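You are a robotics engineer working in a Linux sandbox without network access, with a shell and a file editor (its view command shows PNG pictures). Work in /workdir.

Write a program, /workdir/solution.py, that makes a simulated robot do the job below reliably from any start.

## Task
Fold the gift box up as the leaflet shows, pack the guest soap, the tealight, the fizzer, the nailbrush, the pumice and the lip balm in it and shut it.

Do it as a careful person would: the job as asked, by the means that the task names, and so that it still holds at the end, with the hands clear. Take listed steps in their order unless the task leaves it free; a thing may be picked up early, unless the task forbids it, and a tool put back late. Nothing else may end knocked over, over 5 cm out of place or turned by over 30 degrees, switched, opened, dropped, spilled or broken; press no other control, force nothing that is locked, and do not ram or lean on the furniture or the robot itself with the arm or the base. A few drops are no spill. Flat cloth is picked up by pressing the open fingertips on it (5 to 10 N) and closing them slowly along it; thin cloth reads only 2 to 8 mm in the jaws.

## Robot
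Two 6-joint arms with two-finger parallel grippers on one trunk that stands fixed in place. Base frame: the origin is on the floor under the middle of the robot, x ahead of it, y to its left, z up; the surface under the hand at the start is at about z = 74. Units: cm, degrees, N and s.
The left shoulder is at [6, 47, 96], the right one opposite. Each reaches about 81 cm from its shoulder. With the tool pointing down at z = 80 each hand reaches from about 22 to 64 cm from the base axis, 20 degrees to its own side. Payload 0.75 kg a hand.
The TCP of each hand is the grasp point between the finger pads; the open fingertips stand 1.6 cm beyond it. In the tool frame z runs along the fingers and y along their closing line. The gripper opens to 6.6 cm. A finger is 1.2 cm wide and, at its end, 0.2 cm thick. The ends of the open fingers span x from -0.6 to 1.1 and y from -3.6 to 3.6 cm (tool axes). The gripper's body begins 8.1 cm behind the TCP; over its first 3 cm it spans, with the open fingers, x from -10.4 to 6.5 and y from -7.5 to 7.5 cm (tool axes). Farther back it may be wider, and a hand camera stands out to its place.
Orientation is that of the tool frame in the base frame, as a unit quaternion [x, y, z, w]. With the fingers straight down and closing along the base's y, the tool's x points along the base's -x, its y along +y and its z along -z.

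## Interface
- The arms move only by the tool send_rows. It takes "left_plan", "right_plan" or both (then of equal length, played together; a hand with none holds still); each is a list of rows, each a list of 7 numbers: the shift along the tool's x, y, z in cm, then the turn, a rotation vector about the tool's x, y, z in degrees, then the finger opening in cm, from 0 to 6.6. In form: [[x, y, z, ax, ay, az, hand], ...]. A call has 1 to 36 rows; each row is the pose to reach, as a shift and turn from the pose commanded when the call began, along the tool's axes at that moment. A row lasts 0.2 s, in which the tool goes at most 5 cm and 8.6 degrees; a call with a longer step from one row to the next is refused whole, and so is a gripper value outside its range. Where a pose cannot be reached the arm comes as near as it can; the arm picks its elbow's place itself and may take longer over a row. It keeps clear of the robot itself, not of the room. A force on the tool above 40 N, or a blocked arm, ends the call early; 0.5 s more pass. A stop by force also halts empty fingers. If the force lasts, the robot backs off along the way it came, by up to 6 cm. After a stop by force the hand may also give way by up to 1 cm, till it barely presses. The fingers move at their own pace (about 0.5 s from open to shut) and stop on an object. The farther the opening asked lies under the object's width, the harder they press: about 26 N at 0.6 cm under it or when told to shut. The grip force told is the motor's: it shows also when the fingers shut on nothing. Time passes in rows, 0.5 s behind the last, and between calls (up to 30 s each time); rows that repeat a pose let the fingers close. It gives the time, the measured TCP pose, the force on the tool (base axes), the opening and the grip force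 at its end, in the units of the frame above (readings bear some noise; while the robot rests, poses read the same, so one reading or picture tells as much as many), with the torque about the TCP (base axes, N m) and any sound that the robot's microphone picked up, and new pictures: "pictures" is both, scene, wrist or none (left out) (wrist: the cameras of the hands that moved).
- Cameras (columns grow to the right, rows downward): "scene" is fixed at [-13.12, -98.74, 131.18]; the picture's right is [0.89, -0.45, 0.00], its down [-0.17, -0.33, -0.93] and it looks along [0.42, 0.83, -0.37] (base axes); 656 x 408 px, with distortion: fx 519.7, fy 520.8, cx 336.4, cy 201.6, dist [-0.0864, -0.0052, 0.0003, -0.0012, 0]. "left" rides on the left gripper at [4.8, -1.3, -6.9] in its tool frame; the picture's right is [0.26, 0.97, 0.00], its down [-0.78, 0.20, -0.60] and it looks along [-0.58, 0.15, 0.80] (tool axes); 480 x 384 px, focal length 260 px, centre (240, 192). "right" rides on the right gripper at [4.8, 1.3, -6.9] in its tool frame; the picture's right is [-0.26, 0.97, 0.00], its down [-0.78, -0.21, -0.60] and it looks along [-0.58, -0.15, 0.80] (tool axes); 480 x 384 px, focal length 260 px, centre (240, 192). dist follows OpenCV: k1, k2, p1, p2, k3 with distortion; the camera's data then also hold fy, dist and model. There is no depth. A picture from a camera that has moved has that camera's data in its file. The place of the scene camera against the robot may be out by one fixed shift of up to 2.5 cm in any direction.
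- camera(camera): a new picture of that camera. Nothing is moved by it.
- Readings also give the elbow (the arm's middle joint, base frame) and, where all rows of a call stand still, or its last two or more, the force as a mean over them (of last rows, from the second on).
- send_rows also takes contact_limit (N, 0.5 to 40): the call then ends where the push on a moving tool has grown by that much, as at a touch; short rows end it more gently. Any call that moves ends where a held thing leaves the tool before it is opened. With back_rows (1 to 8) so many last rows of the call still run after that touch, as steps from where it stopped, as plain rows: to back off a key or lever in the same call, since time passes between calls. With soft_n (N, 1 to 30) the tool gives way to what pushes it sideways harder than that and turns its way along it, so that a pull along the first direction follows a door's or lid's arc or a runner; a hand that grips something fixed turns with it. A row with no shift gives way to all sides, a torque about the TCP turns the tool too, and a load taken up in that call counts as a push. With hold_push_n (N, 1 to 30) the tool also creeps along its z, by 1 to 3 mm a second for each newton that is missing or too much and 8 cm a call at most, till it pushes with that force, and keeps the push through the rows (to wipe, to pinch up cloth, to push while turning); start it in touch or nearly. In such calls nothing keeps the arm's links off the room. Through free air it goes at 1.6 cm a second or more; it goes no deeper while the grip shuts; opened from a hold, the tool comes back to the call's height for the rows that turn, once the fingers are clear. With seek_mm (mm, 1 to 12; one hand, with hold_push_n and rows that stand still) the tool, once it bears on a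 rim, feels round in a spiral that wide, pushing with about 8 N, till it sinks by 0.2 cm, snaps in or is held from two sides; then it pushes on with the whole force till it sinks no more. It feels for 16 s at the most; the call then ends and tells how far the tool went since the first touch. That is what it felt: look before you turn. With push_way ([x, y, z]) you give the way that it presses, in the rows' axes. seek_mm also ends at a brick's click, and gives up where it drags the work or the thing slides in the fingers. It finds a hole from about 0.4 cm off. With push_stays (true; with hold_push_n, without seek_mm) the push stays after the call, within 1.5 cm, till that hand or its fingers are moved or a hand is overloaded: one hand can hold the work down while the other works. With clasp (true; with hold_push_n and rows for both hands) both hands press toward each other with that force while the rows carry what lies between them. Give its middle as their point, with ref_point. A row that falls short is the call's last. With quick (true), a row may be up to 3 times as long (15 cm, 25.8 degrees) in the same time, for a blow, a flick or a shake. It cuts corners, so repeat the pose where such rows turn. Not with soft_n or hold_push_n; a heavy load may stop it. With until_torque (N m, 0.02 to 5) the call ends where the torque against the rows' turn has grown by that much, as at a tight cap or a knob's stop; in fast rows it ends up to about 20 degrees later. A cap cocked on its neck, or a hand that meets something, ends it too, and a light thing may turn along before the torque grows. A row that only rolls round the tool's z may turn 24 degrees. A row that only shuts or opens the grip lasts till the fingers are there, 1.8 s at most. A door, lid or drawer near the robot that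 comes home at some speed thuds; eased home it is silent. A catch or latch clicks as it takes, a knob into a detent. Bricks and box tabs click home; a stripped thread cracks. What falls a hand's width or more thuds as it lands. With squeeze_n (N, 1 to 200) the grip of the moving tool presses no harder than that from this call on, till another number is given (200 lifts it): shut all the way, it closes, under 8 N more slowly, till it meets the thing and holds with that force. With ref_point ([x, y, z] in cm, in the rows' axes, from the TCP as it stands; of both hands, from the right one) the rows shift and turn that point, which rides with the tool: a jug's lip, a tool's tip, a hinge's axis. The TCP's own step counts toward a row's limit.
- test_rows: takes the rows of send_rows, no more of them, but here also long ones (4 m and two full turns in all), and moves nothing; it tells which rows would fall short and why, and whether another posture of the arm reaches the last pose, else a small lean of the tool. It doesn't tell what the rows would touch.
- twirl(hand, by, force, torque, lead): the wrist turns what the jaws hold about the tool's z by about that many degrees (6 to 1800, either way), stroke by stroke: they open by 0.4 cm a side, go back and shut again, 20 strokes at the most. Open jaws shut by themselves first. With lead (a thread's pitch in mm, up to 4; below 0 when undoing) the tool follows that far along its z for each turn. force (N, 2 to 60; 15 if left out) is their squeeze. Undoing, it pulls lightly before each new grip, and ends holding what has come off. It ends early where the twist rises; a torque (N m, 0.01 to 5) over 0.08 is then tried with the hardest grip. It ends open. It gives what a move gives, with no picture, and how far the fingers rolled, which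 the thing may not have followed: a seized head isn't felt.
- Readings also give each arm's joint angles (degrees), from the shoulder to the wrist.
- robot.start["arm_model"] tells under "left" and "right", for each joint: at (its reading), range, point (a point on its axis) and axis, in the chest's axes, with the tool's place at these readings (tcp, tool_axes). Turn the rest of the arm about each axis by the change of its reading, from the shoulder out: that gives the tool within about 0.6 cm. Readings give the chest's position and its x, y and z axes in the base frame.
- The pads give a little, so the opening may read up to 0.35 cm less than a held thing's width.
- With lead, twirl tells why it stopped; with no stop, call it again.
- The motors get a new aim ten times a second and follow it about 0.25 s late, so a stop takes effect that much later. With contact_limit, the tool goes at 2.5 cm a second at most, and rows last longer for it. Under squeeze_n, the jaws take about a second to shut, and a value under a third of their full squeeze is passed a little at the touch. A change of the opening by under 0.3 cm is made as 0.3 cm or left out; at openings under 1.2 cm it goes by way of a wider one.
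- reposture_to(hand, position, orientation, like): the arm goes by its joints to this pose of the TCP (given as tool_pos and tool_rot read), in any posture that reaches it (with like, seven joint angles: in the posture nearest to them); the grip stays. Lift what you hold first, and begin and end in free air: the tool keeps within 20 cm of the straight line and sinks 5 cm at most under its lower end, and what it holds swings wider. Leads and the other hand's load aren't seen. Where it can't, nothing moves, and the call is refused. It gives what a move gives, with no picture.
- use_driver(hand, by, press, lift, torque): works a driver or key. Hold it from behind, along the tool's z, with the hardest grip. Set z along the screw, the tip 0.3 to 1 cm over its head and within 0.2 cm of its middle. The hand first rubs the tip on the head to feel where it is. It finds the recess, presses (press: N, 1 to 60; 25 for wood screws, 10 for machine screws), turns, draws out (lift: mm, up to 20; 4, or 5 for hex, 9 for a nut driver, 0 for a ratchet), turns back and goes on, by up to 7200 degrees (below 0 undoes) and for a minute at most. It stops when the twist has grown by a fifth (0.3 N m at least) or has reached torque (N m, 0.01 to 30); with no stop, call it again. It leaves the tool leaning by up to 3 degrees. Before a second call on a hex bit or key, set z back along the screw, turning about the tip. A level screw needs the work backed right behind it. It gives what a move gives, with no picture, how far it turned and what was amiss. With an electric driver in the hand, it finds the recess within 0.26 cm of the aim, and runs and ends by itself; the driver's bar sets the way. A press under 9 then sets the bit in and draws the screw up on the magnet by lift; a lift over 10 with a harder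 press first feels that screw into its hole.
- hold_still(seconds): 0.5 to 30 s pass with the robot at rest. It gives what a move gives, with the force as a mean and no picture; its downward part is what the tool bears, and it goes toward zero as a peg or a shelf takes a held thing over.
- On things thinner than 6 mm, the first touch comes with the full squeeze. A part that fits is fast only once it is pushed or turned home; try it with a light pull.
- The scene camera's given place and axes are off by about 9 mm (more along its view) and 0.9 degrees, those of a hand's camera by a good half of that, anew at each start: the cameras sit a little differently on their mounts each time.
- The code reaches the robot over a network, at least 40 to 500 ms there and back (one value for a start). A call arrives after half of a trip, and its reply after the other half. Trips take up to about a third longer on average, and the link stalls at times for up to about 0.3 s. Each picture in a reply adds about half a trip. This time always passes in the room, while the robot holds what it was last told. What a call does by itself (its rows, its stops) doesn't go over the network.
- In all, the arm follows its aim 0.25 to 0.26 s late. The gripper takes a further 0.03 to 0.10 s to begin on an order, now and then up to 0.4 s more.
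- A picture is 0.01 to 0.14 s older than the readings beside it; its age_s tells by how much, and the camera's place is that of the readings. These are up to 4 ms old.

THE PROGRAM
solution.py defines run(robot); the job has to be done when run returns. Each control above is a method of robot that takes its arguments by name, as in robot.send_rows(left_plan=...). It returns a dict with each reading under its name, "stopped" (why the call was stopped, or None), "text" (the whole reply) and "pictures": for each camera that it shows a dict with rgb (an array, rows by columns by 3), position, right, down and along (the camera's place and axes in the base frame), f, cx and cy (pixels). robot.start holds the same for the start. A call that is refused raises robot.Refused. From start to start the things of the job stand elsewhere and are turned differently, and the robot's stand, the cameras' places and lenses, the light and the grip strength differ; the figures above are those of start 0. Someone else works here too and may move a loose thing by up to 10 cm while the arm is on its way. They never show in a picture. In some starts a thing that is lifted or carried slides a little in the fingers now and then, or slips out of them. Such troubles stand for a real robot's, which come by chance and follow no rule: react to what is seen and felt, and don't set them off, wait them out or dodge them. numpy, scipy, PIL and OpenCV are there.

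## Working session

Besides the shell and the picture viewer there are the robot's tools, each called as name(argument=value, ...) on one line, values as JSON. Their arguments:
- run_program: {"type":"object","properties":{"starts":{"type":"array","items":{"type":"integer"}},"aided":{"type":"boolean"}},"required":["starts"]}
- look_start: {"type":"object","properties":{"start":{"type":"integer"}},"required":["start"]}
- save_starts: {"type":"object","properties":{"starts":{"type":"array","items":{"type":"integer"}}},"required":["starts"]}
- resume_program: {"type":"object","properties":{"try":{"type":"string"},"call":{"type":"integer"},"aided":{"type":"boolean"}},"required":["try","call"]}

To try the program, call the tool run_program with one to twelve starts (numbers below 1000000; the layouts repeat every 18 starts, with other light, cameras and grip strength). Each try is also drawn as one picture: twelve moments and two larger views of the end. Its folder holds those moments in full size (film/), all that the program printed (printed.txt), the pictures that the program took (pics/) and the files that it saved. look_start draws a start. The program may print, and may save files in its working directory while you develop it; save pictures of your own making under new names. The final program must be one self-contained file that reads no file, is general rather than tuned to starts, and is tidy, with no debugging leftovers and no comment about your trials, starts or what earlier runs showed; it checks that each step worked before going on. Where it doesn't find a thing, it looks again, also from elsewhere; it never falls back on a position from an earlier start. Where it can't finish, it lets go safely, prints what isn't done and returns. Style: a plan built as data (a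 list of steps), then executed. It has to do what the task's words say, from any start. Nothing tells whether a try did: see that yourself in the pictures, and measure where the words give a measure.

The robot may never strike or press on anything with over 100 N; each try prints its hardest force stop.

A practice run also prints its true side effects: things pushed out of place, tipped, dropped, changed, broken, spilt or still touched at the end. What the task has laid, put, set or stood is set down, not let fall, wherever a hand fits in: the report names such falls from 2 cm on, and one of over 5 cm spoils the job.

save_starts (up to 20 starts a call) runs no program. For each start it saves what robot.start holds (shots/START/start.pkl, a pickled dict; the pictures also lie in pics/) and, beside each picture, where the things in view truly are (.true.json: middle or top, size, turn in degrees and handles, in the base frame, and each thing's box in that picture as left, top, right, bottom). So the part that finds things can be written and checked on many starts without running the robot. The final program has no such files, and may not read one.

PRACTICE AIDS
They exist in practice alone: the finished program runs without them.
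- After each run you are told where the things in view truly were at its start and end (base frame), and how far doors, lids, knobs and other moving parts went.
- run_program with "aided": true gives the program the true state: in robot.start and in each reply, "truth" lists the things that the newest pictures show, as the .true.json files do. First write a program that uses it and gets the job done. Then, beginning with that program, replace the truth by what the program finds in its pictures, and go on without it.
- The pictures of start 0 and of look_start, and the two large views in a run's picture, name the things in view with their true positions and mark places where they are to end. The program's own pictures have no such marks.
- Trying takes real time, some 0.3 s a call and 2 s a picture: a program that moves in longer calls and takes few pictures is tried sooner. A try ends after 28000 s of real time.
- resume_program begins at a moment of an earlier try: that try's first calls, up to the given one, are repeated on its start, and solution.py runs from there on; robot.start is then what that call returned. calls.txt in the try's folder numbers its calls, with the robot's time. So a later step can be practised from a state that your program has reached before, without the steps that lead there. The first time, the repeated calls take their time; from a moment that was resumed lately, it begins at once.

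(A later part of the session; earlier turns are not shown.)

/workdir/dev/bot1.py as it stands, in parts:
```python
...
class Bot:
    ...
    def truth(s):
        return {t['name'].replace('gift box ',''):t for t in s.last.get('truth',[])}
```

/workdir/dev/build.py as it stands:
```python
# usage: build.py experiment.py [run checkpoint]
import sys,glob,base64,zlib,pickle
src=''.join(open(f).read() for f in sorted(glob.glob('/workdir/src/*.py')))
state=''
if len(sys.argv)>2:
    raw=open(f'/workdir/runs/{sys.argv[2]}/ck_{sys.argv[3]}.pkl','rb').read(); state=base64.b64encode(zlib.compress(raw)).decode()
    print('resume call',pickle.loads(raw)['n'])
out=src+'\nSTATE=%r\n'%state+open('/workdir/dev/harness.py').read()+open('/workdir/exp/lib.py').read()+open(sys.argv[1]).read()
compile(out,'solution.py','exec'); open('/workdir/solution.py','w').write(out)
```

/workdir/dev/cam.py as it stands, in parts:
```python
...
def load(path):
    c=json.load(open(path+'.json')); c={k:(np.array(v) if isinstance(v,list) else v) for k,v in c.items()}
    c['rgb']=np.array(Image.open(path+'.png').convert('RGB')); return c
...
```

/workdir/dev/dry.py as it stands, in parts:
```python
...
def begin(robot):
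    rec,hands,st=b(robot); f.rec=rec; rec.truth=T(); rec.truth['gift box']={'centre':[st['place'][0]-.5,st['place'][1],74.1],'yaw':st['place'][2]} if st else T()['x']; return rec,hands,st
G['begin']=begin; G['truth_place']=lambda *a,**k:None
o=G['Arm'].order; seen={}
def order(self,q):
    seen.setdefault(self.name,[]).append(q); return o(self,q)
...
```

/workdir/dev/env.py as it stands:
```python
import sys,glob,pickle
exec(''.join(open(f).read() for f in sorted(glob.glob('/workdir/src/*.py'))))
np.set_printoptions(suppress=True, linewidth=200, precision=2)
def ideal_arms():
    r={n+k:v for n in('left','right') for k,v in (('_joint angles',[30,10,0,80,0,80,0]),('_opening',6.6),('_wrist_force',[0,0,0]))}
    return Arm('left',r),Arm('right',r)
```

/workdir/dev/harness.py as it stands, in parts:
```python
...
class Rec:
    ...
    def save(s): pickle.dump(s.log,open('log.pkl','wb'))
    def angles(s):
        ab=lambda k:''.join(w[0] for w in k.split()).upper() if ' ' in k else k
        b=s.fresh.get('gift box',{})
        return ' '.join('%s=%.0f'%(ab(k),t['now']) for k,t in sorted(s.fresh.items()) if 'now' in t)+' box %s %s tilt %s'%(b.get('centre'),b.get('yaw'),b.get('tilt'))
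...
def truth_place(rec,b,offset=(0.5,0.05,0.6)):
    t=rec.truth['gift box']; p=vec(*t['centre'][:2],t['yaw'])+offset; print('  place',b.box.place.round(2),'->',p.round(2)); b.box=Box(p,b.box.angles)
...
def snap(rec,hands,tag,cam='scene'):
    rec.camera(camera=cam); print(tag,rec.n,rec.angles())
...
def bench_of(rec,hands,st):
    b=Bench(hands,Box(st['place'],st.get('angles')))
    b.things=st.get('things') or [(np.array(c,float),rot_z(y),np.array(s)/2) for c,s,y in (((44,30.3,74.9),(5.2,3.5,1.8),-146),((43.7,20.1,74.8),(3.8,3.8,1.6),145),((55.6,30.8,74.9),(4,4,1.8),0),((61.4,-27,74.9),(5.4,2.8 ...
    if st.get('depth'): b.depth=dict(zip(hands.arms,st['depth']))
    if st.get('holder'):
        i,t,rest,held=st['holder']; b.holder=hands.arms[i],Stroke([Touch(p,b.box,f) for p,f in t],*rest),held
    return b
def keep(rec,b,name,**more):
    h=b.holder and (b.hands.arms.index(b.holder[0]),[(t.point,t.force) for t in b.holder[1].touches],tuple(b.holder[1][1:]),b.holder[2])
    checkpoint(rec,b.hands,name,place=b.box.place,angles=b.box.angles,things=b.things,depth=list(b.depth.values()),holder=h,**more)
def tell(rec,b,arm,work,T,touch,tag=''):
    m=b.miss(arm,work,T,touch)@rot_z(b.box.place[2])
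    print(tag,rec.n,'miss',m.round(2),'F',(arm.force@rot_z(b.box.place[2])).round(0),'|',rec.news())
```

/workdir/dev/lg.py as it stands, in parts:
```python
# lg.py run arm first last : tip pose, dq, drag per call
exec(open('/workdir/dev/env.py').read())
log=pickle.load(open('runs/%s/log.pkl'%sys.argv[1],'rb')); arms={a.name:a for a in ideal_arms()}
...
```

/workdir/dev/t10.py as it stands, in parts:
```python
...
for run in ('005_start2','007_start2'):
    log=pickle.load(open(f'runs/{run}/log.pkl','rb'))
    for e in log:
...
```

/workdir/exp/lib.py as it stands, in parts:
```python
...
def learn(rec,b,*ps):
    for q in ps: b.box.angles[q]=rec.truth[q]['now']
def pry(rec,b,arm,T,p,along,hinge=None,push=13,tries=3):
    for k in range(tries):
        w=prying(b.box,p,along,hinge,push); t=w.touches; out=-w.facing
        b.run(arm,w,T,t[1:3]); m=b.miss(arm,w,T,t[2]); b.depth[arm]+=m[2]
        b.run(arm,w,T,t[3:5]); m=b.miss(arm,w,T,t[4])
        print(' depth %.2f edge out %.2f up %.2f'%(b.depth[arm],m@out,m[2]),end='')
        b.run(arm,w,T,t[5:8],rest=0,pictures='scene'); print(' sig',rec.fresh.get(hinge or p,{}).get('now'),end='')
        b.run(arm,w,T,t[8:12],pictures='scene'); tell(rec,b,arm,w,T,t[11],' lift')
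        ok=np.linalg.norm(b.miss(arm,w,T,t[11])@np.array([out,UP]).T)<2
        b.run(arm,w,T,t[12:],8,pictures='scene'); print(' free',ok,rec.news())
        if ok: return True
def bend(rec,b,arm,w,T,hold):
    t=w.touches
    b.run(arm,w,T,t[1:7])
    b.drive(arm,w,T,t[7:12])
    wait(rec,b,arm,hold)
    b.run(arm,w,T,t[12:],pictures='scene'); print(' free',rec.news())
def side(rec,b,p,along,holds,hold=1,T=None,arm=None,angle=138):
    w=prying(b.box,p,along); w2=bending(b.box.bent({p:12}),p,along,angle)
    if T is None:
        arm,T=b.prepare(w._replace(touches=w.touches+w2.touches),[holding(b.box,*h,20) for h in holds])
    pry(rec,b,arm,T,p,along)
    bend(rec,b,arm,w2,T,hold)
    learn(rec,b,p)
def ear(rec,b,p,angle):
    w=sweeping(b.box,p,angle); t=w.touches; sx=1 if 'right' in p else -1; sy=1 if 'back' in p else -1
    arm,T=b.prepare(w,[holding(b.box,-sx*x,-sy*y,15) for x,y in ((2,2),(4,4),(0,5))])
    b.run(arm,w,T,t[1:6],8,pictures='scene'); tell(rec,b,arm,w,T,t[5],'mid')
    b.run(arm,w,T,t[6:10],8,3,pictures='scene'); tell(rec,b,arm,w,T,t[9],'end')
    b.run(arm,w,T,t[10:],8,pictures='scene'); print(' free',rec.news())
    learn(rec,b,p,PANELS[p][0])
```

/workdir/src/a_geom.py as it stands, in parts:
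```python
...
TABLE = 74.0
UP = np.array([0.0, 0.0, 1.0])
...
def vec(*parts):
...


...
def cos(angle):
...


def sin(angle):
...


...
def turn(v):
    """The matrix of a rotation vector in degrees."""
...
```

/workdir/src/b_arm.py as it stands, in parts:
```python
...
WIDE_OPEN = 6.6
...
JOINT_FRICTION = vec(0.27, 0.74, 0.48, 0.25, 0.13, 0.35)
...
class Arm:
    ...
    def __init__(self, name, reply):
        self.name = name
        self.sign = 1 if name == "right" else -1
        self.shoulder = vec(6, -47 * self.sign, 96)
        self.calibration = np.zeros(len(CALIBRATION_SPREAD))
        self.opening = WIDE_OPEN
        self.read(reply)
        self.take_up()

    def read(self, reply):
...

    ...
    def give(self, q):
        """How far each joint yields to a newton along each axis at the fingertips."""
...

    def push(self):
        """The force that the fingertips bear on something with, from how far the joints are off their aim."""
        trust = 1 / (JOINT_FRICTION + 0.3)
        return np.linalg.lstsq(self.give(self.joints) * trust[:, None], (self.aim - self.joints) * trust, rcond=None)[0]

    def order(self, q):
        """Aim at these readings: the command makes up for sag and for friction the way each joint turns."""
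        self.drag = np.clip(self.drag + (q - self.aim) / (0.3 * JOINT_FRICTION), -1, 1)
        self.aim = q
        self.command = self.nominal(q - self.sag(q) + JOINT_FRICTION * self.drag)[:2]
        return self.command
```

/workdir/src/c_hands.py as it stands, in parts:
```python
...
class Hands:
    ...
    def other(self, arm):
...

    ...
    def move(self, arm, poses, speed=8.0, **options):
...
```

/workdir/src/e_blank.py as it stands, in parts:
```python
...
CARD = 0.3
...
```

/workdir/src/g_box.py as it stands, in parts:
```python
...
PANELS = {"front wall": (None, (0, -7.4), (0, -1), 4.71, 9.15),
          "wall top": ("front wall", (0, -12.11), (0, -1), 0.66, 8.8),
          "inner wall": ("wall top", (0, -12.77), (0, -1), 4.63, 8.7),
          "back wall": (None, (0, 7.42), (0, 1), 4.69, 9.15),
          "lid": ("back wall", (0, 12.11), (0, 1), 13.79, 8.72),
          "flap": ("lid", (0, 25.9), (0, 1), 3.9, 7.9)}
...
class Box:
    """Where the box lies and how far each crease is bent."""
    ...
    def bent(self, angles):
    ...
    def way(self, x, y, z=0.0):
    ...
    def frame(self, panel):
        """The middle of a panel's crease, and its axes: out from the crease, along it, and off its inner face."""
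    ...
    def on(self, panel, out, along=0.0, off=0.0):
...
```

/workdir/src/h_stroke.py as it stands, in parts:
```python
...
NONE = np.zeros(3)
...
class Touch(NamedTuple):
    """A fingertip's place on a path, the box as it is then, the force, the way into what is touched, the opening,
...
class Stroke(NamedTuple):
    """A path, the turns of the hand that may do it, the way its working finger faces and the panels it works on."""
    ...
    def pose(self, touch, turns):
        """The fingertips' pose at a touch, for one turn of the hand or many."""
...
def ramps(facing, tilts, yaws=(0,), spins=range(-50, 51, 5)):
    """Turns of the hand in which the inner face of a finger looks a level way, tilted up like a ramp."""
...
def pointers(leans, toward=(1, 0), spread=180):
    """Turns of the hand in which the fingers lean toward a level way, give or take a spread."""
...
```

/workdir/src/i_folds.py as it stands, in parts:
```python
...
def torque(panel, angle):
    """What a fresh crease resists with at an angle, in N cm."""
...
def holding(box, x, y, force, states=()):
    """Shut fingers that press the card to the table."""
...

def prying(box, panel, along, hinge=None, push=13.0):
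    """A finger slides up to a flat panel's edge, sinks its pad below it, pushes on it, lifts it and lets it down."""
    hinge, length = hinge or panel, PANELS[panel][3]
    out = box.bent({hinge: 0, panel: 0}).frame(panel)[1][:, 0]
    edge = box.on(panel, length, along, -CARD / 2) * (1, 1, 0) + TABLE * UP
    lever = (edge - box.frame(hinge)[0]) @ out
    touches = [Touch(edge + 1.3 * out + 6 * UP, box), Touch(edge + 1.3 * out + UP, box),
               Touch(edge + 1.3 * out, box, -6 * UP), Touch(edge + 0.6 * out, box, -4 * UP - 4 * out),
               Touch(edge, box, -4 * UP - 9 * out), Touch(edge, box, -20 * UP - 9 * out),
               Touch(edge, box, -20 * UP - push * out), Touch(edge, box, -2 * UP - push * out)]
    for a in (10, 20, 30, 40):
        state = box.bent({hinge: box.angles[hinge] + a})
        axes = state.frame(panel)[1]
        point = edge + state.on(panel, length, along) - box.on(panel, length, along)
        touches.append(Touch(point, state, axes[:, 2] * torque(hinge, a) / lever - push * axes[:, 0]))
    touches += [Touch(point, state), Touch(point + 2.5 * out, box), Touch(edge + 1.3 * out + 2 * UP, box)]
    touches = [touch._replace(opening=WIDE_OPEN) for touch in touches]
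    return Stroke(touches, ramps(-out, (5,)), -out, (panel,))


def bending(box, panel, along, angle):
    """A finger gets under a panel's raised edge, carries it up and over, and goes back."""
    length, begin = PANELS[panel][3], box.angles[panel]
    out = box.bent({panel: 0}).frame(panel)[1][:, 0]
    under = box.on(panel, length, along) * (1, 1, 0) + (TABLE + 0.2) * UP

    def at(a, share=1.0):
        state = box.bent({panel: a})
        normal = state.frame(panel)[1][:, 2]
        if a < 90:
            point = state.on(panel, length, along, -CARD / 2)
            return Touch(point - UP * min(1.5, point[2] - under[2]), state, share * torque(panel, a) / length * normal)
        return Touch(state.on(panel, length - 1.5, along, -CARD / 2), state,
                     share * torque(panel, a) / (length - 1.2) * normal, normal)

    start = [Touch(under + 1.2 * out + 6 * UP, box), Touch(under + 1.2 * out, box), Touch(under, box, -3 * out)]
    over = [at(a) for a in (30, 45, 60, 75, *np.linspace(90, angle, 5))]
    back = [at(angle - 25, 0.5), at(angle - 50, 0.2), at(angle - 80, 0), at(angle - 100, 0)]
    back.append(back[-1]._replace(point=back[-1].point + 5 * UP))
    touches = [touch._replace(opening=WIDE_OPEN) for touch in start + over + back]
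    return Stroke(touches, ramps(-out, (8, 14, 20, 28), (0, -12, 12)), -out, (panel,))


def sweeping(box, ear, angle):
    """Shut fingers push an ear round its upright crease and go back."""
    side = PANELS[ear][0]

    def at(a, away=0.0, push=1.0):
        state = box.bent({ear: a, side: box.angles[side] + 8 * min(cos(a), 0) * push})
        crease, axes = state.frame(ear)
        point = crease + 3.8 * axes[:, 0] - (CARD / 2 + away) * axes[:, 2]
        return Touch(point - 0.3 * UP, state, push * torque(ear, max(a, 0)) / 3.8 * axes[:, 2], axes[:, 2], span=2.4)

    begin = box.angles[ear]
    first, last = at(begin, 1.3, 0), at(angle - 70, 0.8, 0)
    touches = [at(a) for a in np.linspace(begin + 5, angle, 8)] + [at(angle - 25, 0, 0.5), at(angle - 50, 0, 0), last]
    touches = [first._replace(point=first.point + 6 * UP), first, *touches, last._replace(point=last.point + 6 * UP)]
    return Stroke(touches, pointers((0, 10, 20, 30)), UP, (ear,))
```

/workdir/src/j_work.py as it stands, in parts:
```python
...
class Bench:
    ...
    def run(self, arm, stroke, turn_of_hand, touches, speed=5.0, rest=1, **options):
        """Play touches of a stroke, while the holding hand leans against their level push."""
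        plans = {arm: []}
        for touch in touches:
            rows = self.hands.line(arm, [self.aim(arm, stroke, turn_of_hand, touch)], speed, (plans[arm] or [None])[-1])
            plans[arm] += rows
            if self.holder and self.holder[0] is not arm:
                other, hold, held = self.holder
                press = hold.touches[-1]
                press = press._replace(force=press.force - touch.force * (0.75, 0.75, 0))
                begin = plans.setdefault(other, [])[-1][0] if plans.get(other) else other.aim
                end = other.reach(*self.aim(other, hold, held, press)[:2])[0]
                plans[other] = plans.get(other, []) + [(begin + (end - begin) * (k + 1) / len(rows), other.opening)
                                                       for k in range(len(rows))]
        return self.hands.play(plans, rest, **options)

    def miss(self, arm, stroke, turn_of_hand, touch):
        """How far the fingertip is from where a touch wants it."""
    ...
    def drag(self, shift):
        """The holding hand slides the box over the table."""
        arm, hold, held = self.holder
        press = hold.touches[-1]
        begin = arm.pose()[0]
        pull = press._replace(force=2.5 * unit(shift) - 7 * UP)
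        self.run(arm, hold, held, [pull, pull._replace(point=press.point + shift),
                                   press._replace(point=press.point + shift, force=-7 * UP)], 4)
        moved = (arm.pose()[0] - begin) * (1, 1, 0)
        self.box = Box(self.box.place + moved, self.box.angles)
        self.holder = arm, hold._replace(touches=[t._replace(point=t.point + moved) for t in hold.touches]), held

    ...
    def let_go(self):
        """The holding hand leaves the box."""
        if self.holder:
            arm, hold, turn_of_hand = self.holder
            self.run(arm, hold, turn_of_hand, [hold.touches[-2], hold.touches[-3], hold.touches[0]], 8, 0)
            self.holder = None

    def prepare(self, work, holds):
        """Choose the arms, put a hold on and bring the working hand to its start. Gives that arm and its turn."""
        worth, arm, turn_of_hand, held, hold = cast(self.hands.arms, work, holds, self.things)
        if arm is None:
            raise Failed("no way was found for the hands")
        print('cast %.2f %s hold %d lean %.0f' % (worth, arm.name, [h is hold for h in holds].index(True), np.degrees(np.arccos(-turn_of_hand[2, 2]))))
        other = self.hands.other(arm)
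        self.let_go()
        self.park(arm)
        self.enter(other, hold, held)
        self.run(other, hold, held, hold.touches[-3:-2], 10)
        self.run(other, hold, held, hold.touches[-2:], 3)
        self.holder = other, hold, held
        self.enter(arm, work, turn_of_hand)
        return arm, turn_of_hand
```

resume_program(try="030_start2", call=14, aided=true)

```text
start 2: the program ran to its end; ended at 120 s after 33 calls; force stops 0; side effects: gift box is still touched; picture: runs/034_start2/film.png
truly, at the start (base frame, cm): gift box middle [44.0, -4.9, 74.1], turned 172.0 degrees; guest soap middle [44.0, 30.3, 74.9], turned -146.0 degrees; gift box inside top [44.0, -5.1, 74.3], turned 172.0 degrees; tealight middle [43.7, 20.1, 74.8], turned 145.0 degrees; fizzer middle [55.6, 30.8, 74.9], turned -121.0 degrees; nailbrush middle [61.4, -27.0, 74.9], turned 167.0 degrees; pumice middle [54.0, -47.4, 74.9], turned -47.0 degrees; lip balm middle [44.0, -40.2, 74.9], turned 29.0 degrees; gift box right front ear middle [34.0, 6.6, 74.1], turned to -0.0 degrees (shut 90.0, open 0.0); gift box inner wall middle [46.1, 10.0, 74.1], turned to 0.0 degrees (shut 90.0, open 0.0); gift box wall top middle [45.8, 7.4, 74.1], turned to -0.0 degrees (shut 90.0, open 0.0); gift box front wall middle [45.4, 4.8, 74.1], turned to -0.0 degrees (shut 90.0, open 0.0); gift box right back ear middle [31.3, -12.9, 74.1], turned to 0.0 degrees (shut 90.0, open 0.0); gift box right side middle [32.6, -3.3, 74.1], turned to 0.0 degrees (shut 90.0, open 0.0); gift box right lid wing middle [30.9, -22.6, 74.1], turned to 0.0 degrees (shut 90.0, open 0.0); gift box back wall middle [42.7, -14.6, 74.1], turned to -0.0 degrees (shut 90.0, open 0.0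)
truly, at the end (base frame, cm): gift box middle [39.7, -5.5, 74.1], turned 165.0 degrees; guest soap middle [44.0, 30.3, 74.9], turned -146.0 degrees; gift box inside top [39.7, -5.6, 74.3], turned 165.0 degrees; tealight middle [43.7, 20.1, 74.8], turned 145.0 degrees; fizzer middle [55.6, 30.8, 74.9], turned -121.0 degrees; nailbrush middle [61.4, -27.0, 74.9], turned 167.0 degrees; pumice middle [54.0, -47.4, 74.9], turned -47.0 degrees; lip balm middle [44.0, -40.2, 74.9], turned 29.0 degrees; gift box left side middle [50.9, -8.4, 74.1], turned to -0.0 degrees (shut 90.0, open 0.0); gift box front wall middle [42.2, 4.0, 74.2], turned to 0.0 degrees (shut 90.0, open 0.0); gift box left back ear middle [48.4, -17.8, 74.2], turned to 0.1 degrees (shut 90.0, open 0.0); gift box wall top middle [42.8, 6.6, 74.2], turned to -0.0 degrees (shut 90.0, open 0.0); gift box right side middle [28.6, -2.6, 74.4], turned to 6.2 degrees (shut 90.0, open 0.0); gift box inner wall middle [43.5, 9.2, 74.2], turned to -0.0 degrees (shut 90.0, open 0.0); gift box back wall middle [37.3, -14.9, 74.1], turned to 0.0 degrees (shut 90.0, open 0.0); gift box left front ear middle [53.4, 1.3, 74.2], turned to 0.0 degrees (shut 90.0, open 0.0)
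truly, parts that move: gift box right front ear turns from 90 (shut) to 0 (open) degrees: -0 at the start, -0 to -0 on the way, 0 at the end; gift box inner wall turns from 90 (shut) to 0 (open) degrees: 0 at the start, 0 to 0 on the way, -0 at the end; gift box wall top turns from 90 (shut) to 0 (open) degrees: -0 at the start, -0 to -0 on the way, -0 at the end; gift box front wall turns from 90 (shut) to 0 (open) degrees: -0 at the start, -0 to -0 on the way, 0 at the end; gift box right back ear turns from 90 (shut) to 0 (open) degrees: 0 at the start, 0 to 0 on the way, 0 at the end; gift box right side turns from 90 (shut) to 0 (open) degrees: 0 at the start, 0 to 23 on the way, 6.2 at the end; gift box right lid wing turns from 90 (shut) to 0 (open) degrees: 0 at the start, 0 to 0 on the way, 0 at the end; gift box back wall turns from 90 (shut) to 0 (open) degrees: -0 at the start, -0 to -0 on the way, 0 at the end
 15 BW=0 FW=0 LBE=0 LS=0 RBE=0 RFE=0 RS=0 WT=-0 box [44.1, -4.8, 74.1] 172.0 tilt 0
slow sig 0.2 [15. -2. -2.]
   5 now 0.6 miss [-0.01 -0.32 -0.47] slip -0.10 F [14. -2. -9.]
   10 now 4.3 miss [-0.15 -0.39 -0.54] slip -0.07 F [11.  1. -9.]
   14 now 8.4 miss [-0.11 -0.44 -0.52] slip -0.07 F [13. -0. -9.]
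   18 now 10.9 miss [-0.09 -0.58 -0.68] slip -0.12 F [12.  1. -8.]
   23 now 13.1 miss [-0.02 -0.6  -0.86] slip -0.08 F [13. -1. -9.]
   30 now 16.7 miss [ 0.13 -0.65 -1.05] slip -0.04 F [14. -2. -9.]
   40 now 23.0 miss [ 0.45 -0.66 -1.29] slip -0.09 F [18. -4. -6.]
  free RS=6 box= [44.6, -4.6, 74.1] 170.0 tilt 0
dragged 27 BW=0 FW=0 LBE=0 LS=0 RBE=0 RFE=0 RS=6 WT=-0 box [41.0, -6.7, 74.1] 171.0 tilt 0
  place [ 40.81  -7.13 172.6 ] -> [ 41.5   -6.65 171.6 ]
cast 0.39 right hold 0 lean 40
checkpoint hoverl call 33 t 88.4
 34 BW=0 FW=0 IW=-0 LBE=0 LS=0 RFE=0 RS=6 WT=-0 box [40.9, -6.9, 74.1] 171.0 tilt 0
slow sig 1.0 [-5.  9. -2.]
   5 now 1.8 miss [-0.01  0.06 -0.46] slip -0.20 F [-14.   1.  -7.]
   10 now 5.7 miss [ 0.19  0.08 -0.48] slip -0.13 F [-18.  -1.  -6.]
   14 now 8.6 miss [ 0.16  0.15 -0.6 ] slip -0.16 F [-20.  -2.  -8.]
   18 now 11.1 miss [ 0.32  0.21 -0.7 ] slip -0.15 F [-18.  -1.  -7.]
   23 now 9.8 miss [ 0.86  0.01 -1.08] slip -0.03 F [-15.  -0.  -6.]
   30 now 0.0 miss [ 2.01 -0.67 -1.48] slip 0.89 F [-10.  -2.  -6.]
  free box= [40.1, -5.6, 74.1] 167.0 tilt 0
tilt sig 0.0 [-10.   1.  -4.]
   5 now -0.0 miss [ 2.22 -1.23 -0.12] slip 0.30 F [6. 9. 6.]
  free box= [39.7, -5.5, 74.1] 165.0 tilt 0
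```

```bash
cd /workdir; cat > dev/t14.py <<'E'
exec(open('/workdir/dev/env.py').read())
def dump(run,ns,yaw=172):
    log=pickle.load(open(f'runs/{run}/log.pkl','rb')); arms={a.name:a for a in ideal_arms()}
    for e in log:
        if e['n'] not in ns: continue
        s='%d'%e['n']
        for nm,a in arms.items():
            a.read(e['reply']); a.calibration=e['arms'][nm]['cal']; p,R=a.pose(); aim=e['arms'][nm]['aim']
            f=np.linalg.lstsq(a.give(a.joints)[:3],(aim-a.joints)[:3],rcond=None)[0]
            s+=' | %s %s dq %s dr %s F %s'%(nm[0],p.round(2),(aim-a.joints).round(1),e['arms'][nm]['drag'][:3].round(0),(-a.force).round(0))
        t={x['name']:x for x in e['reply'].get('truth',[])}
        print(s.replace('  ',' ').replace('[ ','['),(t.get('gift box',{}).get('centre')[:2],t['gift box']['yaw']) if e['pics'] and 'gift box' in t else '')
dump(sys.argv[1],range(int(sys.argv[2]),int(sys.argv[3])+1))
E
python3 dev/t14.py 034_start2 32 47
```

```text
32 | l [39.85 -4.31 74.65] dq [0.1 2.9 0.9 -0.2 0.8 0.3] dr [0. 1. 1.] F [4. -6. -24.] | r [41.93 -31.02 108.85] dq [0.2 0.3 -0.  0.3 0. -0.1] dr [-1. -1. -1.] F [-2. -1. 2.] 
33 | l [39.85 -4.31 74.65] dq [0.1 2.9 0.9 -0.2 0.8 0.3] dr [0. 1. 1.] F [4. -5. -23.] | r [52.9 -10.31 80.61] dq [-0.1 0.  0.  0.3 -0. -0.4] dr [-1. 1. -1.] F [11. 4. -4.] Traceback (most recent call last):
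  File "/workdir/dev/t14.py", line 13, in <module>
    dump(sys.argv[1],range(int(sys.argv[2]),int(sys.argv[3])+1))
    ~~~~^^^^^^^^^^^^^^^^^^^^^^^^^^^^^^^^^^^^^^^^^^^^^^^^^^^^^^^^
  File "/workdir/dev/t14.py", line 8, in dump
    a.read(e['reply']); a.calibration=e['arms'][nm]['cal']; p,R=a.pose(); aim=e['arms'][nm]['aim']
    ~~~~~~^^^^^^^^^^^^
  File "<string>", line 125, in read
KeyError: 'left_joint angles'
```

```bash
cd /workdir; sed -i "s/if e\['n'\] not in ns: continue/if e['n'] not in ns or e['call']=='camera': continue/" dev/t14.py; python3 dev/t14.py 034_start2 35 47
```

```text
35 | l [39.89 -4.36 74.71] dq [0.1 2.9 1. -0.2 0.8 0.3] dr [0. 1. 1.] F [2. -4. -22.] | r [52.71 -10.73 74.73] dq [0.1 1.3 -0.5 -0.5 -0.1 0.2] dr [-1. 1. -0.] F [12.  6. -14.] 
36 | l [40.49 -4.08 74.74] dq [-3.  2.3 1.1 -0.6 -0.2 0.3] dr [-1. -1. -1.] F [11. -1. -13.] | r [51.51 -10.05 74.85] dq [4.3 1. 0.8 0.3 0.9 0.2] dr [1. -1. -1.] F [-4. 10. 2.] ([41.0, -6.8], 171.0)
37 | l [40.49 -4.08 74.74] dq [-3.1 2.3 1.1 -0.6 -0.2 0.4] dr [-1. -1. -1.] F [10. -1. -14.] | r [51.5 -10.11 74.8 ] dq [4.3 0.1 0.9 0.4 1.2 0.3] dr [1. -1. -1.] F [-14.  4.  7.] ([41.0, -6.7], 171.0)
38 | l [40.58 -4.02 74.74] dq [-3.  2.3 1.1 -0.6 -0.2 0.4] dr [-1. -1. -1.] F [10. -1. -14.] | r [51.24 -10.08 75.21] dq [4.3 0.3 0.5 0.7 1.3 -0.2] dr [1. -1. 1.] F [-18.  2.  6.] ([40.8, -6.6], 171.0)
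39 | l [40.63 -3.94 74.73] dq [-3.  2.3 1.1 -0.7 -0.3 0.4] dr [-1. -1. -1.] F [10. -1. -13.] | r [51.19 -10.14 75.42] dq [4.4 0.1 0.5 0.7 1.4 -0.3] dr [1. -1. 1.] F [-20.  1.  8.] ([40.8, -6.6], 170.0)
40 | l [40.85 -3.84 74.72] dq [-3.  2.3 1.1 -0.1 -0.1 0.2] dr [-1. -1. -1.] F [6.  0. -12.] | r [50.94 -10.16 75.65] dq [4.5 0.3 0.2 0.6 1.5 -0.2] dr [1. -1. 1.] F [-18.  2.  7.] ([40.5, -6.5], 170.0)
41 | l [41.31 -3.51 74.72] dq [-2.5 2.3 1.1 0.1 -0.1 0.1] dr [-1. -1. -1.] F [5.  0. -11.] | r [50.28 -9.89 75.68] dq [4.1 0.2 0. 0.4 1.3 0. ] dr [1. -1. 1.] F [-15.  2.  6.] ([39.9, -5.9], 168.0)
42 | l [41.62 -3.44 74.77] dq [-2.3 2.3 1.1 0.2 0.3 -0.1] dr [-0. -1. -1.] F [3. 2. -9.] | r [48.99 -9.11 75.85] dq [3. -0.1 0.4 0.8 0.3 -0.3] dr [1. -1. 1.] F [-10. -0.  6.] ([39.8, -5.8], 167.0)
43 | l [41.87 -3.3 74.65] dq [2.1 2.5 1.6 0.2 0.9 0. ] dr [1. 1. 1.] F [-6. -2. -21.] | r [52.89 -10.41 76.89] dq [-0.1 0.2 -0.2 -0.5 0.2 0.3] dr [-0. 1. -0.] F [4. 1. -4.] ([40.1, -5.6], 167.0)
44 | l [41.9 -3.27 74.63] dq [2.2 2.5 1.5 -0.3 1.  0.3] dr [1. 1. 1.] F [-8.  3. -21.] | r [51.47 -10.37 74.7 ] dq [0.1 1.1 -0.3 -0.6 -0.3 0.5] dr [1. 1. 1.] F [7.  6. -14.] 
45 | l [41.79 -3.25 74.78] dq [-1.5 2.3 1.2 0.2 -0.1 0.1] dr [-1. -1. -1.] F [7. -5. -14.] | r [50.02 -9.1 74.75] dq [4.  0.8 0.8 -0.3 1.1 0.4] dr [1. -1. -1.] F [-10.  3.  4.] ([39.7, -5.5], 165.0)
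46 | l [41.82 -3.27 74.8 ] dq [-1.5 2.3 1.2 0.2 0.  0.1] dr [-1. -1. -1.] F [7. -3. -12.] | r [48.14 -7.57 75.49] dq [1.9 0.5 0.4 0.1 0.2 0.1] dr [-1. 1. -1.] F [8. 7. -6.] ([39.7, -5.5], 165.0)
47 | l [41.84 -3.25 74.67] dq [2.2 2.6 1.4 -0.4 0.9 0.4] dr [1. 1. 1.] F [-4. -4. -23.] | r [51.78 -10.35 76.75] dq [0.1 0.2 -0.3 -0.2 0.2 0.1] dr [1. 1. 1.] F [-2. -0. -3.] ([39.7, -5.5], 165.0)
```

```bash
cd /workdir; python3 - <<'E'
p='src/i_folds.py'; s=open(p).read()
a=s.index("def prying("); b=s.index("def bending(")
s=s[:a]+'''def prying(box, panel, along, hinge=None, push=10.0):
    """A finger slides up to a flat panel's edge, sinks its pad below it, pushes on it, lifts it and lets it down."""
    hinge, length = hinge or panel, PANELS[panel][3]
    out = box.bent({hinge: 0, panel: 0}).frame(panel)[1][:, 0]
    edge = box.on(panel, length, along, -CARD / 2) * (1, 1, 0) + TABLE * UP
    lever = (edge - box.frame(hinge)[0]) @ out
    touches = [Touch(edge + 1.3 * out + 6 * UP, box), Touch(edge + 1.3 * out + UP, box),
               Touch(edge + 1.3 * out, box, -6 * UP), Touch(edge + 0.6 * out, box, -3 * UP - 4 * out),
               Touch(edge, box, -2 * UP - push * out), Touch(edge, box, -20 * UP - push * out),
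               Touch(edge, box, -2 * UP - push * out)]
    for a in (4, 8, 12, 17, 24, 32):
        state = box.bent({hinge: box.angles[hinge] + a})
        point = edge + state.on(panel, length, along) - box.on(panel, length, along)
        touches.append(Touch(point, state, (torque(hinge, a) / lever + 2 - push * sin(a)) * UP - push * out,
                             pitch=turn(min(1.5 * a, 15) * np.cross(UP, out))))
    touches += [touches[-1]._replace(force=NONE), Touch(point + 2.5 * out, box), Touch(edge + 1.5 * out + 2 * UP, box)]
    touches = [touch._replace(opening=WIDE_OPEN) for touch in touches]
    return Stroke(touches, ramps(-out, (5,)), -out, (panel,))


'''+s[b:]
s=s.replace("Touch(under + 1.2 * out + 6 * UP, box), Touch(under + 1.2 * out, box), Touch(under, box, -3 * out)]","Touch(under + 1.5 * out + 6 * UP, box), Touch(under + 1.5 * out, box), Touch(under, box, -5 * out)]")
s=s.replace("(TABLE + 0.2) * UP","(TABLE + 0.1) * UP")
open(p,'w').write(s)
p='src/b_arm.py'; s=open(p).read()
s=s.replace('''        self.drag = np.clip(self.drag + (q - self.aim) / (0.3 * JOINT_FRICTION), -1, 1)
''','''        if not self.steady:
            self.drag = np.clip(self.drag + (q - self.aim) / (0.3 * JOINT_FRICTION), -1, 1)
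''').replace("        self.opening = WIDE_OPEN\n","        self.opening = WIDE_OPEN\n        self.steady = False\n")
a=s.index("    def push(self):"); b=s.index("    def order(")
s=s[:a]+s[b:]
open(p,'w').write(s)
p='src/j_work.py'; s=open(p).read()
s=s.replace("(0.75, 0.75, 0)","(0.6, 0.6, 0)")
s=s.replace('''            arm, hold, turn_of_hand = self.holder
            self.run(''','''            arm, hold, turn_of_hand = self.holder
            arm.steady = False
            self.run(''')
s=s.replace('''        self.holder = other, hold, held
''','''        self.holder, other.steady = (other, hold, held), True
''')
s=s.replace('''        begin = arm.pose()[0]
        pull''','''        begin, arm.steady = arm.pose()[0], False
        pull''')
open(p,'w').write(s)
p='exp/lib.py'; s=open(p).read()
a=s.index("def pry("); b=s.index("def bend(")
s=s[:a]+'''def retruth(rec,b):
    t=rec.truth['gift box']; b.box=Box(vec(*t['centre'][:2],t['yaw'])+OFFSET,b.box.angles)
OFFSET=(0.5,0.05,0.6)
def pry(rec,b,arm,T,p,along,hinge=None,push=10,tries=3):
    for k in range(tries):
        w=prying(b.box,p,along,hinge,push); t=w.touches; out=-w.facing
        b.run(arm,w,T,t[1:3]); m=b.miss(arm,w,T,t[2]); b.depth[arm]+=m[2]
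        b.run(arm,w,T,t[3:7],rest=1,pictures='scene'); m=b.miss(arm,w,T,t[6])
        print(' depth %.2f edge out %.2f up %.2f'%(b.depth[arm],m@out,m[2]),'sig',rec.fresh.get(hinge or p,{}).get('now'),end='')
        b.run(arm,w,T,t[7:13],1.2,pictures='scene'); tell(rec,b,arm,w,T,t[12],' lift')
        ok=(b.miss(arm,w,T,t[12])-m)@out>-1.5
        b.run(arm,w,T,t[13:],8,pictures='scene'); print(' free',ok,rec.news()); retruth(rec,b)
        if ok: return True
'''+s[b:]
a=s.index("def side("); b=s.index("def ear(")
s=s[:a]+'''def side(rec,b,p,along,holds,hold=1,angle=138):
    w=prying(b.box,p,along); w2=bending(b.box.bent({p:12}),p,along,angle)
    arm,T=b.prepare(w._replace(touches=w.touches+w2.touches),[holding(b.box,*h,24) for h in holds])
    snap(rec,b.hands,''); retruth(rec,b)
    pry(rec,b,arm,T,p,along)
    bend(rec,b,arm,bending(b.box.bent({p:12}),p,along,angle),T,hold)
    learn(rec,b,p); retruth(rec,b)
'''+s[b:]
open(p,'w').write(s)
p='dev/dry.py'; s=open(p).read()
s=s.replace("G['truth_place']=","G['retruth']=G['truth_place']=")
open(p,'w').write(s)
E
cat > exp/e18.py <<'E'
def run(robot):
    rec,hands,st=begin(robot); b=bench_of(rec,hands,st)
    try:
        side(rec,b,'right side',0,[(-3,0),(-6,0)])
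        b.drag(vec(-4,-2,0)); snap(rec,hands,'dragged'); truth_place(rec,b)
        side(rec,b,'left side',0,[(3,0),(5,0)])
        keep(rec,b,'sides')
        ear(rec,b,'right front ear',155); truth_place(rec,b)
        ear(rec,b,'left front ear',155); truth_place(rec,b)
        keep(rec,b,'ears')
    finally: rec.save()
E
python3 dev/build.py exp/e18.py 005_start2 survey; python3 dev/dry.py
```

```text
resume call 9
dry ok, 126 s
cast 0.35 left hold 0 lean 21 | cast 0.08 right hold 0 lean 45 | cast 0.74 left hold 0 lean 20 | cast 0.21 left hold 0 lean 30
left min [ 25.  -5.  58. -29.  20. -50.] max [ 66.  59. 103.  49.  80. 152.] step [ 4.  6.  6. 10.  4. 12.]
right min [  13.   -6.   57.  -20.   25. -145.] max [ 54.  62. 132.  74.  80. 134.] step [ 2.  6.  4.  6.  5. 13.]
```

resume_program(try="005_start2", call=9, aided=true)

```text
start 2: the program ran to its end; ended at 204 s after 63 calls; force stops 0; side effects: gift box is still touched; picture: runs/035_start2/film.png
truly, at the start (base frame, cm): gift box middle [44.0, -4.9, 74.1], turned 172.0 degrees; guest soap middle [44.0, 30.3, 74.9], turned -146.0 degrees; gift box inside top [44.0, -5.1, 74.3], turned 172.0 degrees; tealight middle [43.7, 20.1, 74.8], turned 145.0 degrees; fizzer middle [55.6, 30.8, 74.9], turned -121.0 degrees; nailbrush middle [61.4, -27.0, 74.9], turned 167.0 degrees; pumice middle [54.0, -47.4, 74.9], turned -47.0 degrees; lip balm middle [44.0, -40.2, 74.9], turned 29.0 degrees; gift box right front ear middle [34.0, 6.6, 74.1], turned to -0.0 degrees (shut 90.0, open 0.0); gift box inner wall middle [46.1, 10.0, 74.1], turned to 0.0 degrees (shut 90.0, open 0.0); gift box wall top middle [45.8, 7.4, 74.1], turned to -0.0 degrees (shut 90.0, open 0.0); gift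 box front wall middle [45.4, 4.8, 74.1], turned to -0.0 degrees (shut 90.0, open 0.0); gift box right back ear middle [31.3, -12.9, 74.1], turned to 0.0 degrees (shut 90.0, open 0.0); gift box right side middle [32.6, -3.3, 74.1], turned to 0.0 degrees (shut 90.0, open 0.0); gift box right lid wing middle [30.9, -22.6, 74.1], turned to 0.0 degrees (shut 90.0, open 0.0); gift box back wall middle [42.7, -14.6, 74.1], turned to -0.0 degrees (shut 90.0, open 0.0)
truly, at the end (base frame, cm): gift box middle [40.7, -7.3, 74.1], turned 174.0 degrees; guest soap middle [44.0, 30.3, 74.9], turned -146.0 degrees; gift box inside top [40.6, -7.5, 74.3], turned 174.0 degrees; tealight middle [43.7, 20.1, 74.8], turned 145.0 degrees; nailbrush middle [61.4, -27.0, 74.9], turned 167.0 degrees; pumice middle [54.0, -47.4, 74.9], turned -47.0 degrees; lip balm middle [44.0, -40.2, 74.9], turned 29.0 degrees; gift box back wall middle [39.6, -17.0, 74.2], turned to 0.0 degrees (shut 90.0, open 0.0); gift box left front ear middle [51.1, 1.6, 76.5], turned to 3.4 degrees (shut 90.0, open 0.0); gift box right side middle [30.7, -6.3, 76.3], turned to 67.5 degrees (shut 90.0, open 0.0); gift box right back ear middle [29.6, -15.9, 76.3], turned to -0.9 degrees (shut 90.0, open 0.0); gift box front wall middle [41.7, 2.4, 74.1], turned to -0.0 degrees (shut 90.0, open 0.0); gift box right front ear middle [34.1, 0.4, 77.4], turned to 91.7 degrees (shut 90.0, open 0.0); gift box wall top middle [42.0, 5.1, 74.2], turned to 0.0 degrees (shut 90.0, open 0.0); gift box left side middle [50.3, -8.3, 76.5], turned to 77.7 degrees (shut 90.0, open 0.0); gift box inner wall middle [42.2, 7.7, 74.2], turned to 0.7 degrees (shut 90.0, open 0.0)
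truly, parts that move: gift box right front ear turns from 90 (shut) to 0 (open) degrees: -0 at the start, -6.9 to 170.6 on the way, 91.7 at the end; gift box inner wall turns from 90 (shut) to 0 (open) degrees: 0 at the start, 0 to 1.9 on the way, 0.7 at the end; gift box wall top turns from 90 (shut) to 0 (open) degrees: -0 at the start, -0.1 to 1.1 on the way, 0 at the end; gift box front wall turns from 90 (shut) to 0 (open) degrees: -0 at the start, -4.1 to -0 on the way, -0 at the end; gift box right back ear turns from 90 (shut) to 0 (open) degrees: 0 at the start, -6.9 to 0 on the way, -0.9 at the end; gift box right side turns from 90 (shut) to 0 (open) degrees: 0 at the start, 0 to 137.9 on the way, 67.5 at the end; gift box right lid wing turns from 90 (shut) to 0 (open) degrees: 0 at the start, 0 to 0 on the way, 0 at the end; gift box back wall turns from 90 (shut) to 0 (open) degrees: -0 at the start, -0 to 1.1 on the way, 0 at the end
cast 0.35 left hold 0 lean 21
 15 BW=0 FW=0 LBE=0 LFE=0 LS=0 RBE=0 RFE=0 RS=0 box [44.0, -4.9, 74.1] 172.0 tilt 0
 depth 0.25 edge out -0.17 up 0.04 sig 0.9 lift 18 miss [ 0.09 -0.61 -0.39] F [14. -4. -7.] | RS=27 box= [44.1, -4.9, 74.1] 172.0 tilt 0
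 free True RS=9
 held RBE=-7 RFE=-7 RS=138 box= [44.2, -5.1, 74.1] 173.0 tilt 0
 free RBE=-1 RFE=-1 RS=78
dragged 30 BW=0 FW=0 LBE=0 LFE=0 LS=0 RFE=-1 RS=77 WT=-0 box [40.5, -7.1, 74.1] 174.0 tilt 0
  place [ 40.67  -7.18 173.6 ] -> [ 41.    -7.05 174.6 ]
cast 0.14 right hold 0 lean 45
 37 BW=0 FW=0 LBE=0 LS=0 RBE=-1 RFE=-1 RS=77 WT=-0 box [40.4, -7.3, 74.1] 174.0 tilt 0
 depth 0.14 edge out -0.09 up 0.07 sig 0.1 lift 40 miss [ 3.59 -3.1   0.03] F [-9. -7. -5.] | LS=10 RS=77 box= [40.4, -7.4, 74.1] 175.0 tilt 0
 free False box= [40.5, -7.4, 74.1] 175.0 tilt 0
 depth 0.18 edge out -0.31 up -0.02 sig 10.8 lift 44 miss [ 1.06 -0.86 -0.13] F [-18.  -5.  -6.] | LS=47
 free True LS=21
 held LBE=-2 LFE=-2 LS=135
 free LBE=-1 LFE=-1 LS=77
checkpoint sides call 54 t 147.7
cast 0.69 left hold 0 lean 20
mid 61 miss [0.19 0.09 0.05] F [  8. -10.   2.] | RFE=67 RS=88 box= [40.5, -7.3, 74.1] 175.0 tilt 0
end 62 miss [ 1.01  0.61 -0.02] F [ 6. -9.  3.] | RFE=171 RS=68
 free RFE=92
  place [ 41.    -7.35 175.6 ] -> [ 41.    -7.25 175.6 ]
cast 0.26 left hold 0 lean 30
mid 70 miss [-1.71 -1.6   0.22] F [-17.   4.  -6.] | BW=1 FW=-4 IW=2 LFE=18 LS=107 WT=1 box= [40.6, -7.2, 74.3] 175.0 tilt 1
end 71 miss [-3.09 -2.43  1.5 ] F [  9. -16.   9.] | BW=0 FW=0 LFE=5 LS=84 WT=-0 box= [40.7, -7.3, 74.1] 174.0 tilt 0
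 free LFE=3 LS=78
  place [ 41.    -7.25 175.6 ] -> [ 41.2   -7.25 174.6 ]
checkpoint ears call 72 t 204.1
```

```bash
cd /workdir; python3 - <<'E'
p='src/i_folds.py'; s=open(p).read()
a=s.index("def sweeping(")
s=s[:a]+'''def sweeping(box, ear, angle):
    """Shut fingers push an ear round its upright crease, low and far out so that its side stays, and go back."""
    side, radius = PANELS[ear][0], PANELS[ear][3] - 1.3

    def at(a, away=0.0, push=1.0):
        state = box.bent({ear: a})
        crease, axes = state.frame(ear)
        point = crease + radius * axes[:, 0] - (CARD / 2 + away) * axes[:, 2]
        return Touch(point - 0.9 * UP, state, push * torque(ear, max(a, 0)) / radius * axes[:, 2], axes[:, 2], span=1.8)

    begin = box.angles[ear]
    first, last = at(begin, 1.3, 0), at(angle - 80, 0.8, 0)
    touches = [at(a) for a in np.linspace(begin + 5, angle, 8)] + [at(angle - 25, 0, 0.5), at(angle - 50, 0, 0), last]
    touches = [first._replace(point=first.point + 6 * UP), first, *touches, last._replace(point=last.point + 6 * UP)]
    return Stroke(touches, pointers((30, 38, 45), -box.bent({ear: 0}).frame(ear)[1][:, 0], 15), UP, (ear,))


def rolling(box):
    """One finger raises the front wall and turns the inner wall over; with the other it pinches the two together."""
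    out = box.way(0, -1)
    under = box.on("inner wall", 4.63) * (1, 1, 0) + (TABLE + 0.3) * UP

    def state(wall, fold):
        return box.bent({"front wall": wall, "wall top": fold / 2, "inner wall": fold / 2})

    def tilted(angle):
        return turn(angle * np.cross(UP, out))

    touches = [Touch(under + 1.5 * out + 6 * UP, box, pitch=tilted(40)), Touch(under + 1.5 * out, box, pitch=tilted(40)),
               Touch(under, box, -2 * out, pitch=tilted(40))]
    for wall, fold in ((25, 14), (40, 18), (55, 20), (70, 22)):
        now = state(wall, fold)
        touches.append(Touch(now.on("inner wall", 4.63, 0, -CARD / 2) - 1.3 * UP, now,
                             3.3 * now.frame("inner wall")[1][:, 2], pitch=tilted(40)))
    for fold, tilt in ((30, 40), (50, 40), (70, 35), (90, 25), (110, 10), (130, 0), (150, 0), (165, 0), (180, 0)):
        now = state(90, fold)
        normal, point = now.frame("inner wall")[1][:, 2], now.on("inner wall", 3.5, 0, -CARD / 2)
        force = torque("inner wall", fold / 2) / 3.5 * normal
        opening = ((box.point(0, -7.55) - point) @ out) / cos(tilt) + np.interp(fold, (30, 70, 110), (0, 1.5, 0))
        if fold > 90:
            force = force * UP - 5 * out
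        touches.append(Touch(point, now, force, normal, opening, tilted(tilt)))
    return Stroke(touches, ramps(out, (0,), spins=range(-30, 31, 5)), out, ("front wall", "wall top", "inner wall"))
'''
open(p,'w').write(s)
p='exp/lib.py'; s=open(p).read()
s+='''
def front(rec,b):
    w=prying(b.box,'inner wall',0,'front wall',8); w2=rolling(b.box.bent({'front wall':10}))
    holds=[holding(b.box,0,y,20) for y in (4,6)]
    arm,T=b.prepare(w,holds); snap(rec,b.hands,''); retruth(rec,b)
    pry(rec,b,arm,T,'inner wall',0,'front wall',8); learn(rec,b,'front wall','wall top','inner wall')
    keep(rec,b,'pried'); roll(rec,b)
def roll(rec,b):
    w=rolling(b.box); t=w.touches
    arm,T=b.prepare(w,[holding(b.box,0,y,20) for y in (4,6)]); snap(rec,b.hands,''); retruth(rec,b); w=rolling(b.box); t=w.touches
    for i,j in ((1,7),(7,9),(9,11),(11,13),(13,15),(15,16)):
        b.run(arm,w,T,t[i:j],3,pictures='both'); tell(rec,b,arm,w,T,t[j-1],'roll gap %.2f/%.2f'%(arm.gap,arm.opening))
    keep(rec,b,'pinched',T=T)
    b.run(arm,w,T,[t[-1]._replace(opening=0.0,force=NONE,point=t[-1].point+0.48*w.facing)],3,3,pictures='both'); tell(rec,b,arm,w,T,t[-1],'shut gap %.2f'%arm.gap)
    tip,rot=arm.goal
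    b.hands.move(arm,[(tip,rot,2.5),(tip,rot,2.5),(tip,rot,2.5)],pictures='scene'); print('opened',rec.news())
    b.hands.move(arm,[(tip+7*UP,rot,2.5)],pictures='both'); print('up',rec.news())
'''
open(p,'w').write(s)
E
cat > exp/e21.py <<'E'
def run(robot):
    rec,hands,st=begin(robot); b=bench_of(rec,hands,st)
    try:
        ear(rec,b,'right front ear',150); truth_place(rec,b)
        ear(rec,b,'left front ear',150); truth_place(rec,b)
        keep(rec,b,'ears')
        if min(b.box.angles[s+' front ear'] for s in ('left','right'))>70: front(rec,b)
    finally: rec.save()
E
python3 dev/build.py exp/e21.py 035_start2 sides; python3 dev/dry.py
```

```text
resume call 54
dry ok, 116 s
cast 0.65 left hold 0 lean 45 | cast 0.19 left hold 0 lean 45 | cast 0.67 left hold 0 lean 11 | cast 0.15 left hold 0 lean 10
left min [  25.   -5.   46.  -19.   21. -129.] max [ 63.  61. 118. 101.  80.  59.] step [ 3.  5.  8. 10.  8. 13.]
right min [  28.   30.   79.  -23.   36. -128.] max [ 51.  43.  98.  54.  50. 136.] step [ 2.  2.  1.  6.  2. 14.]
```

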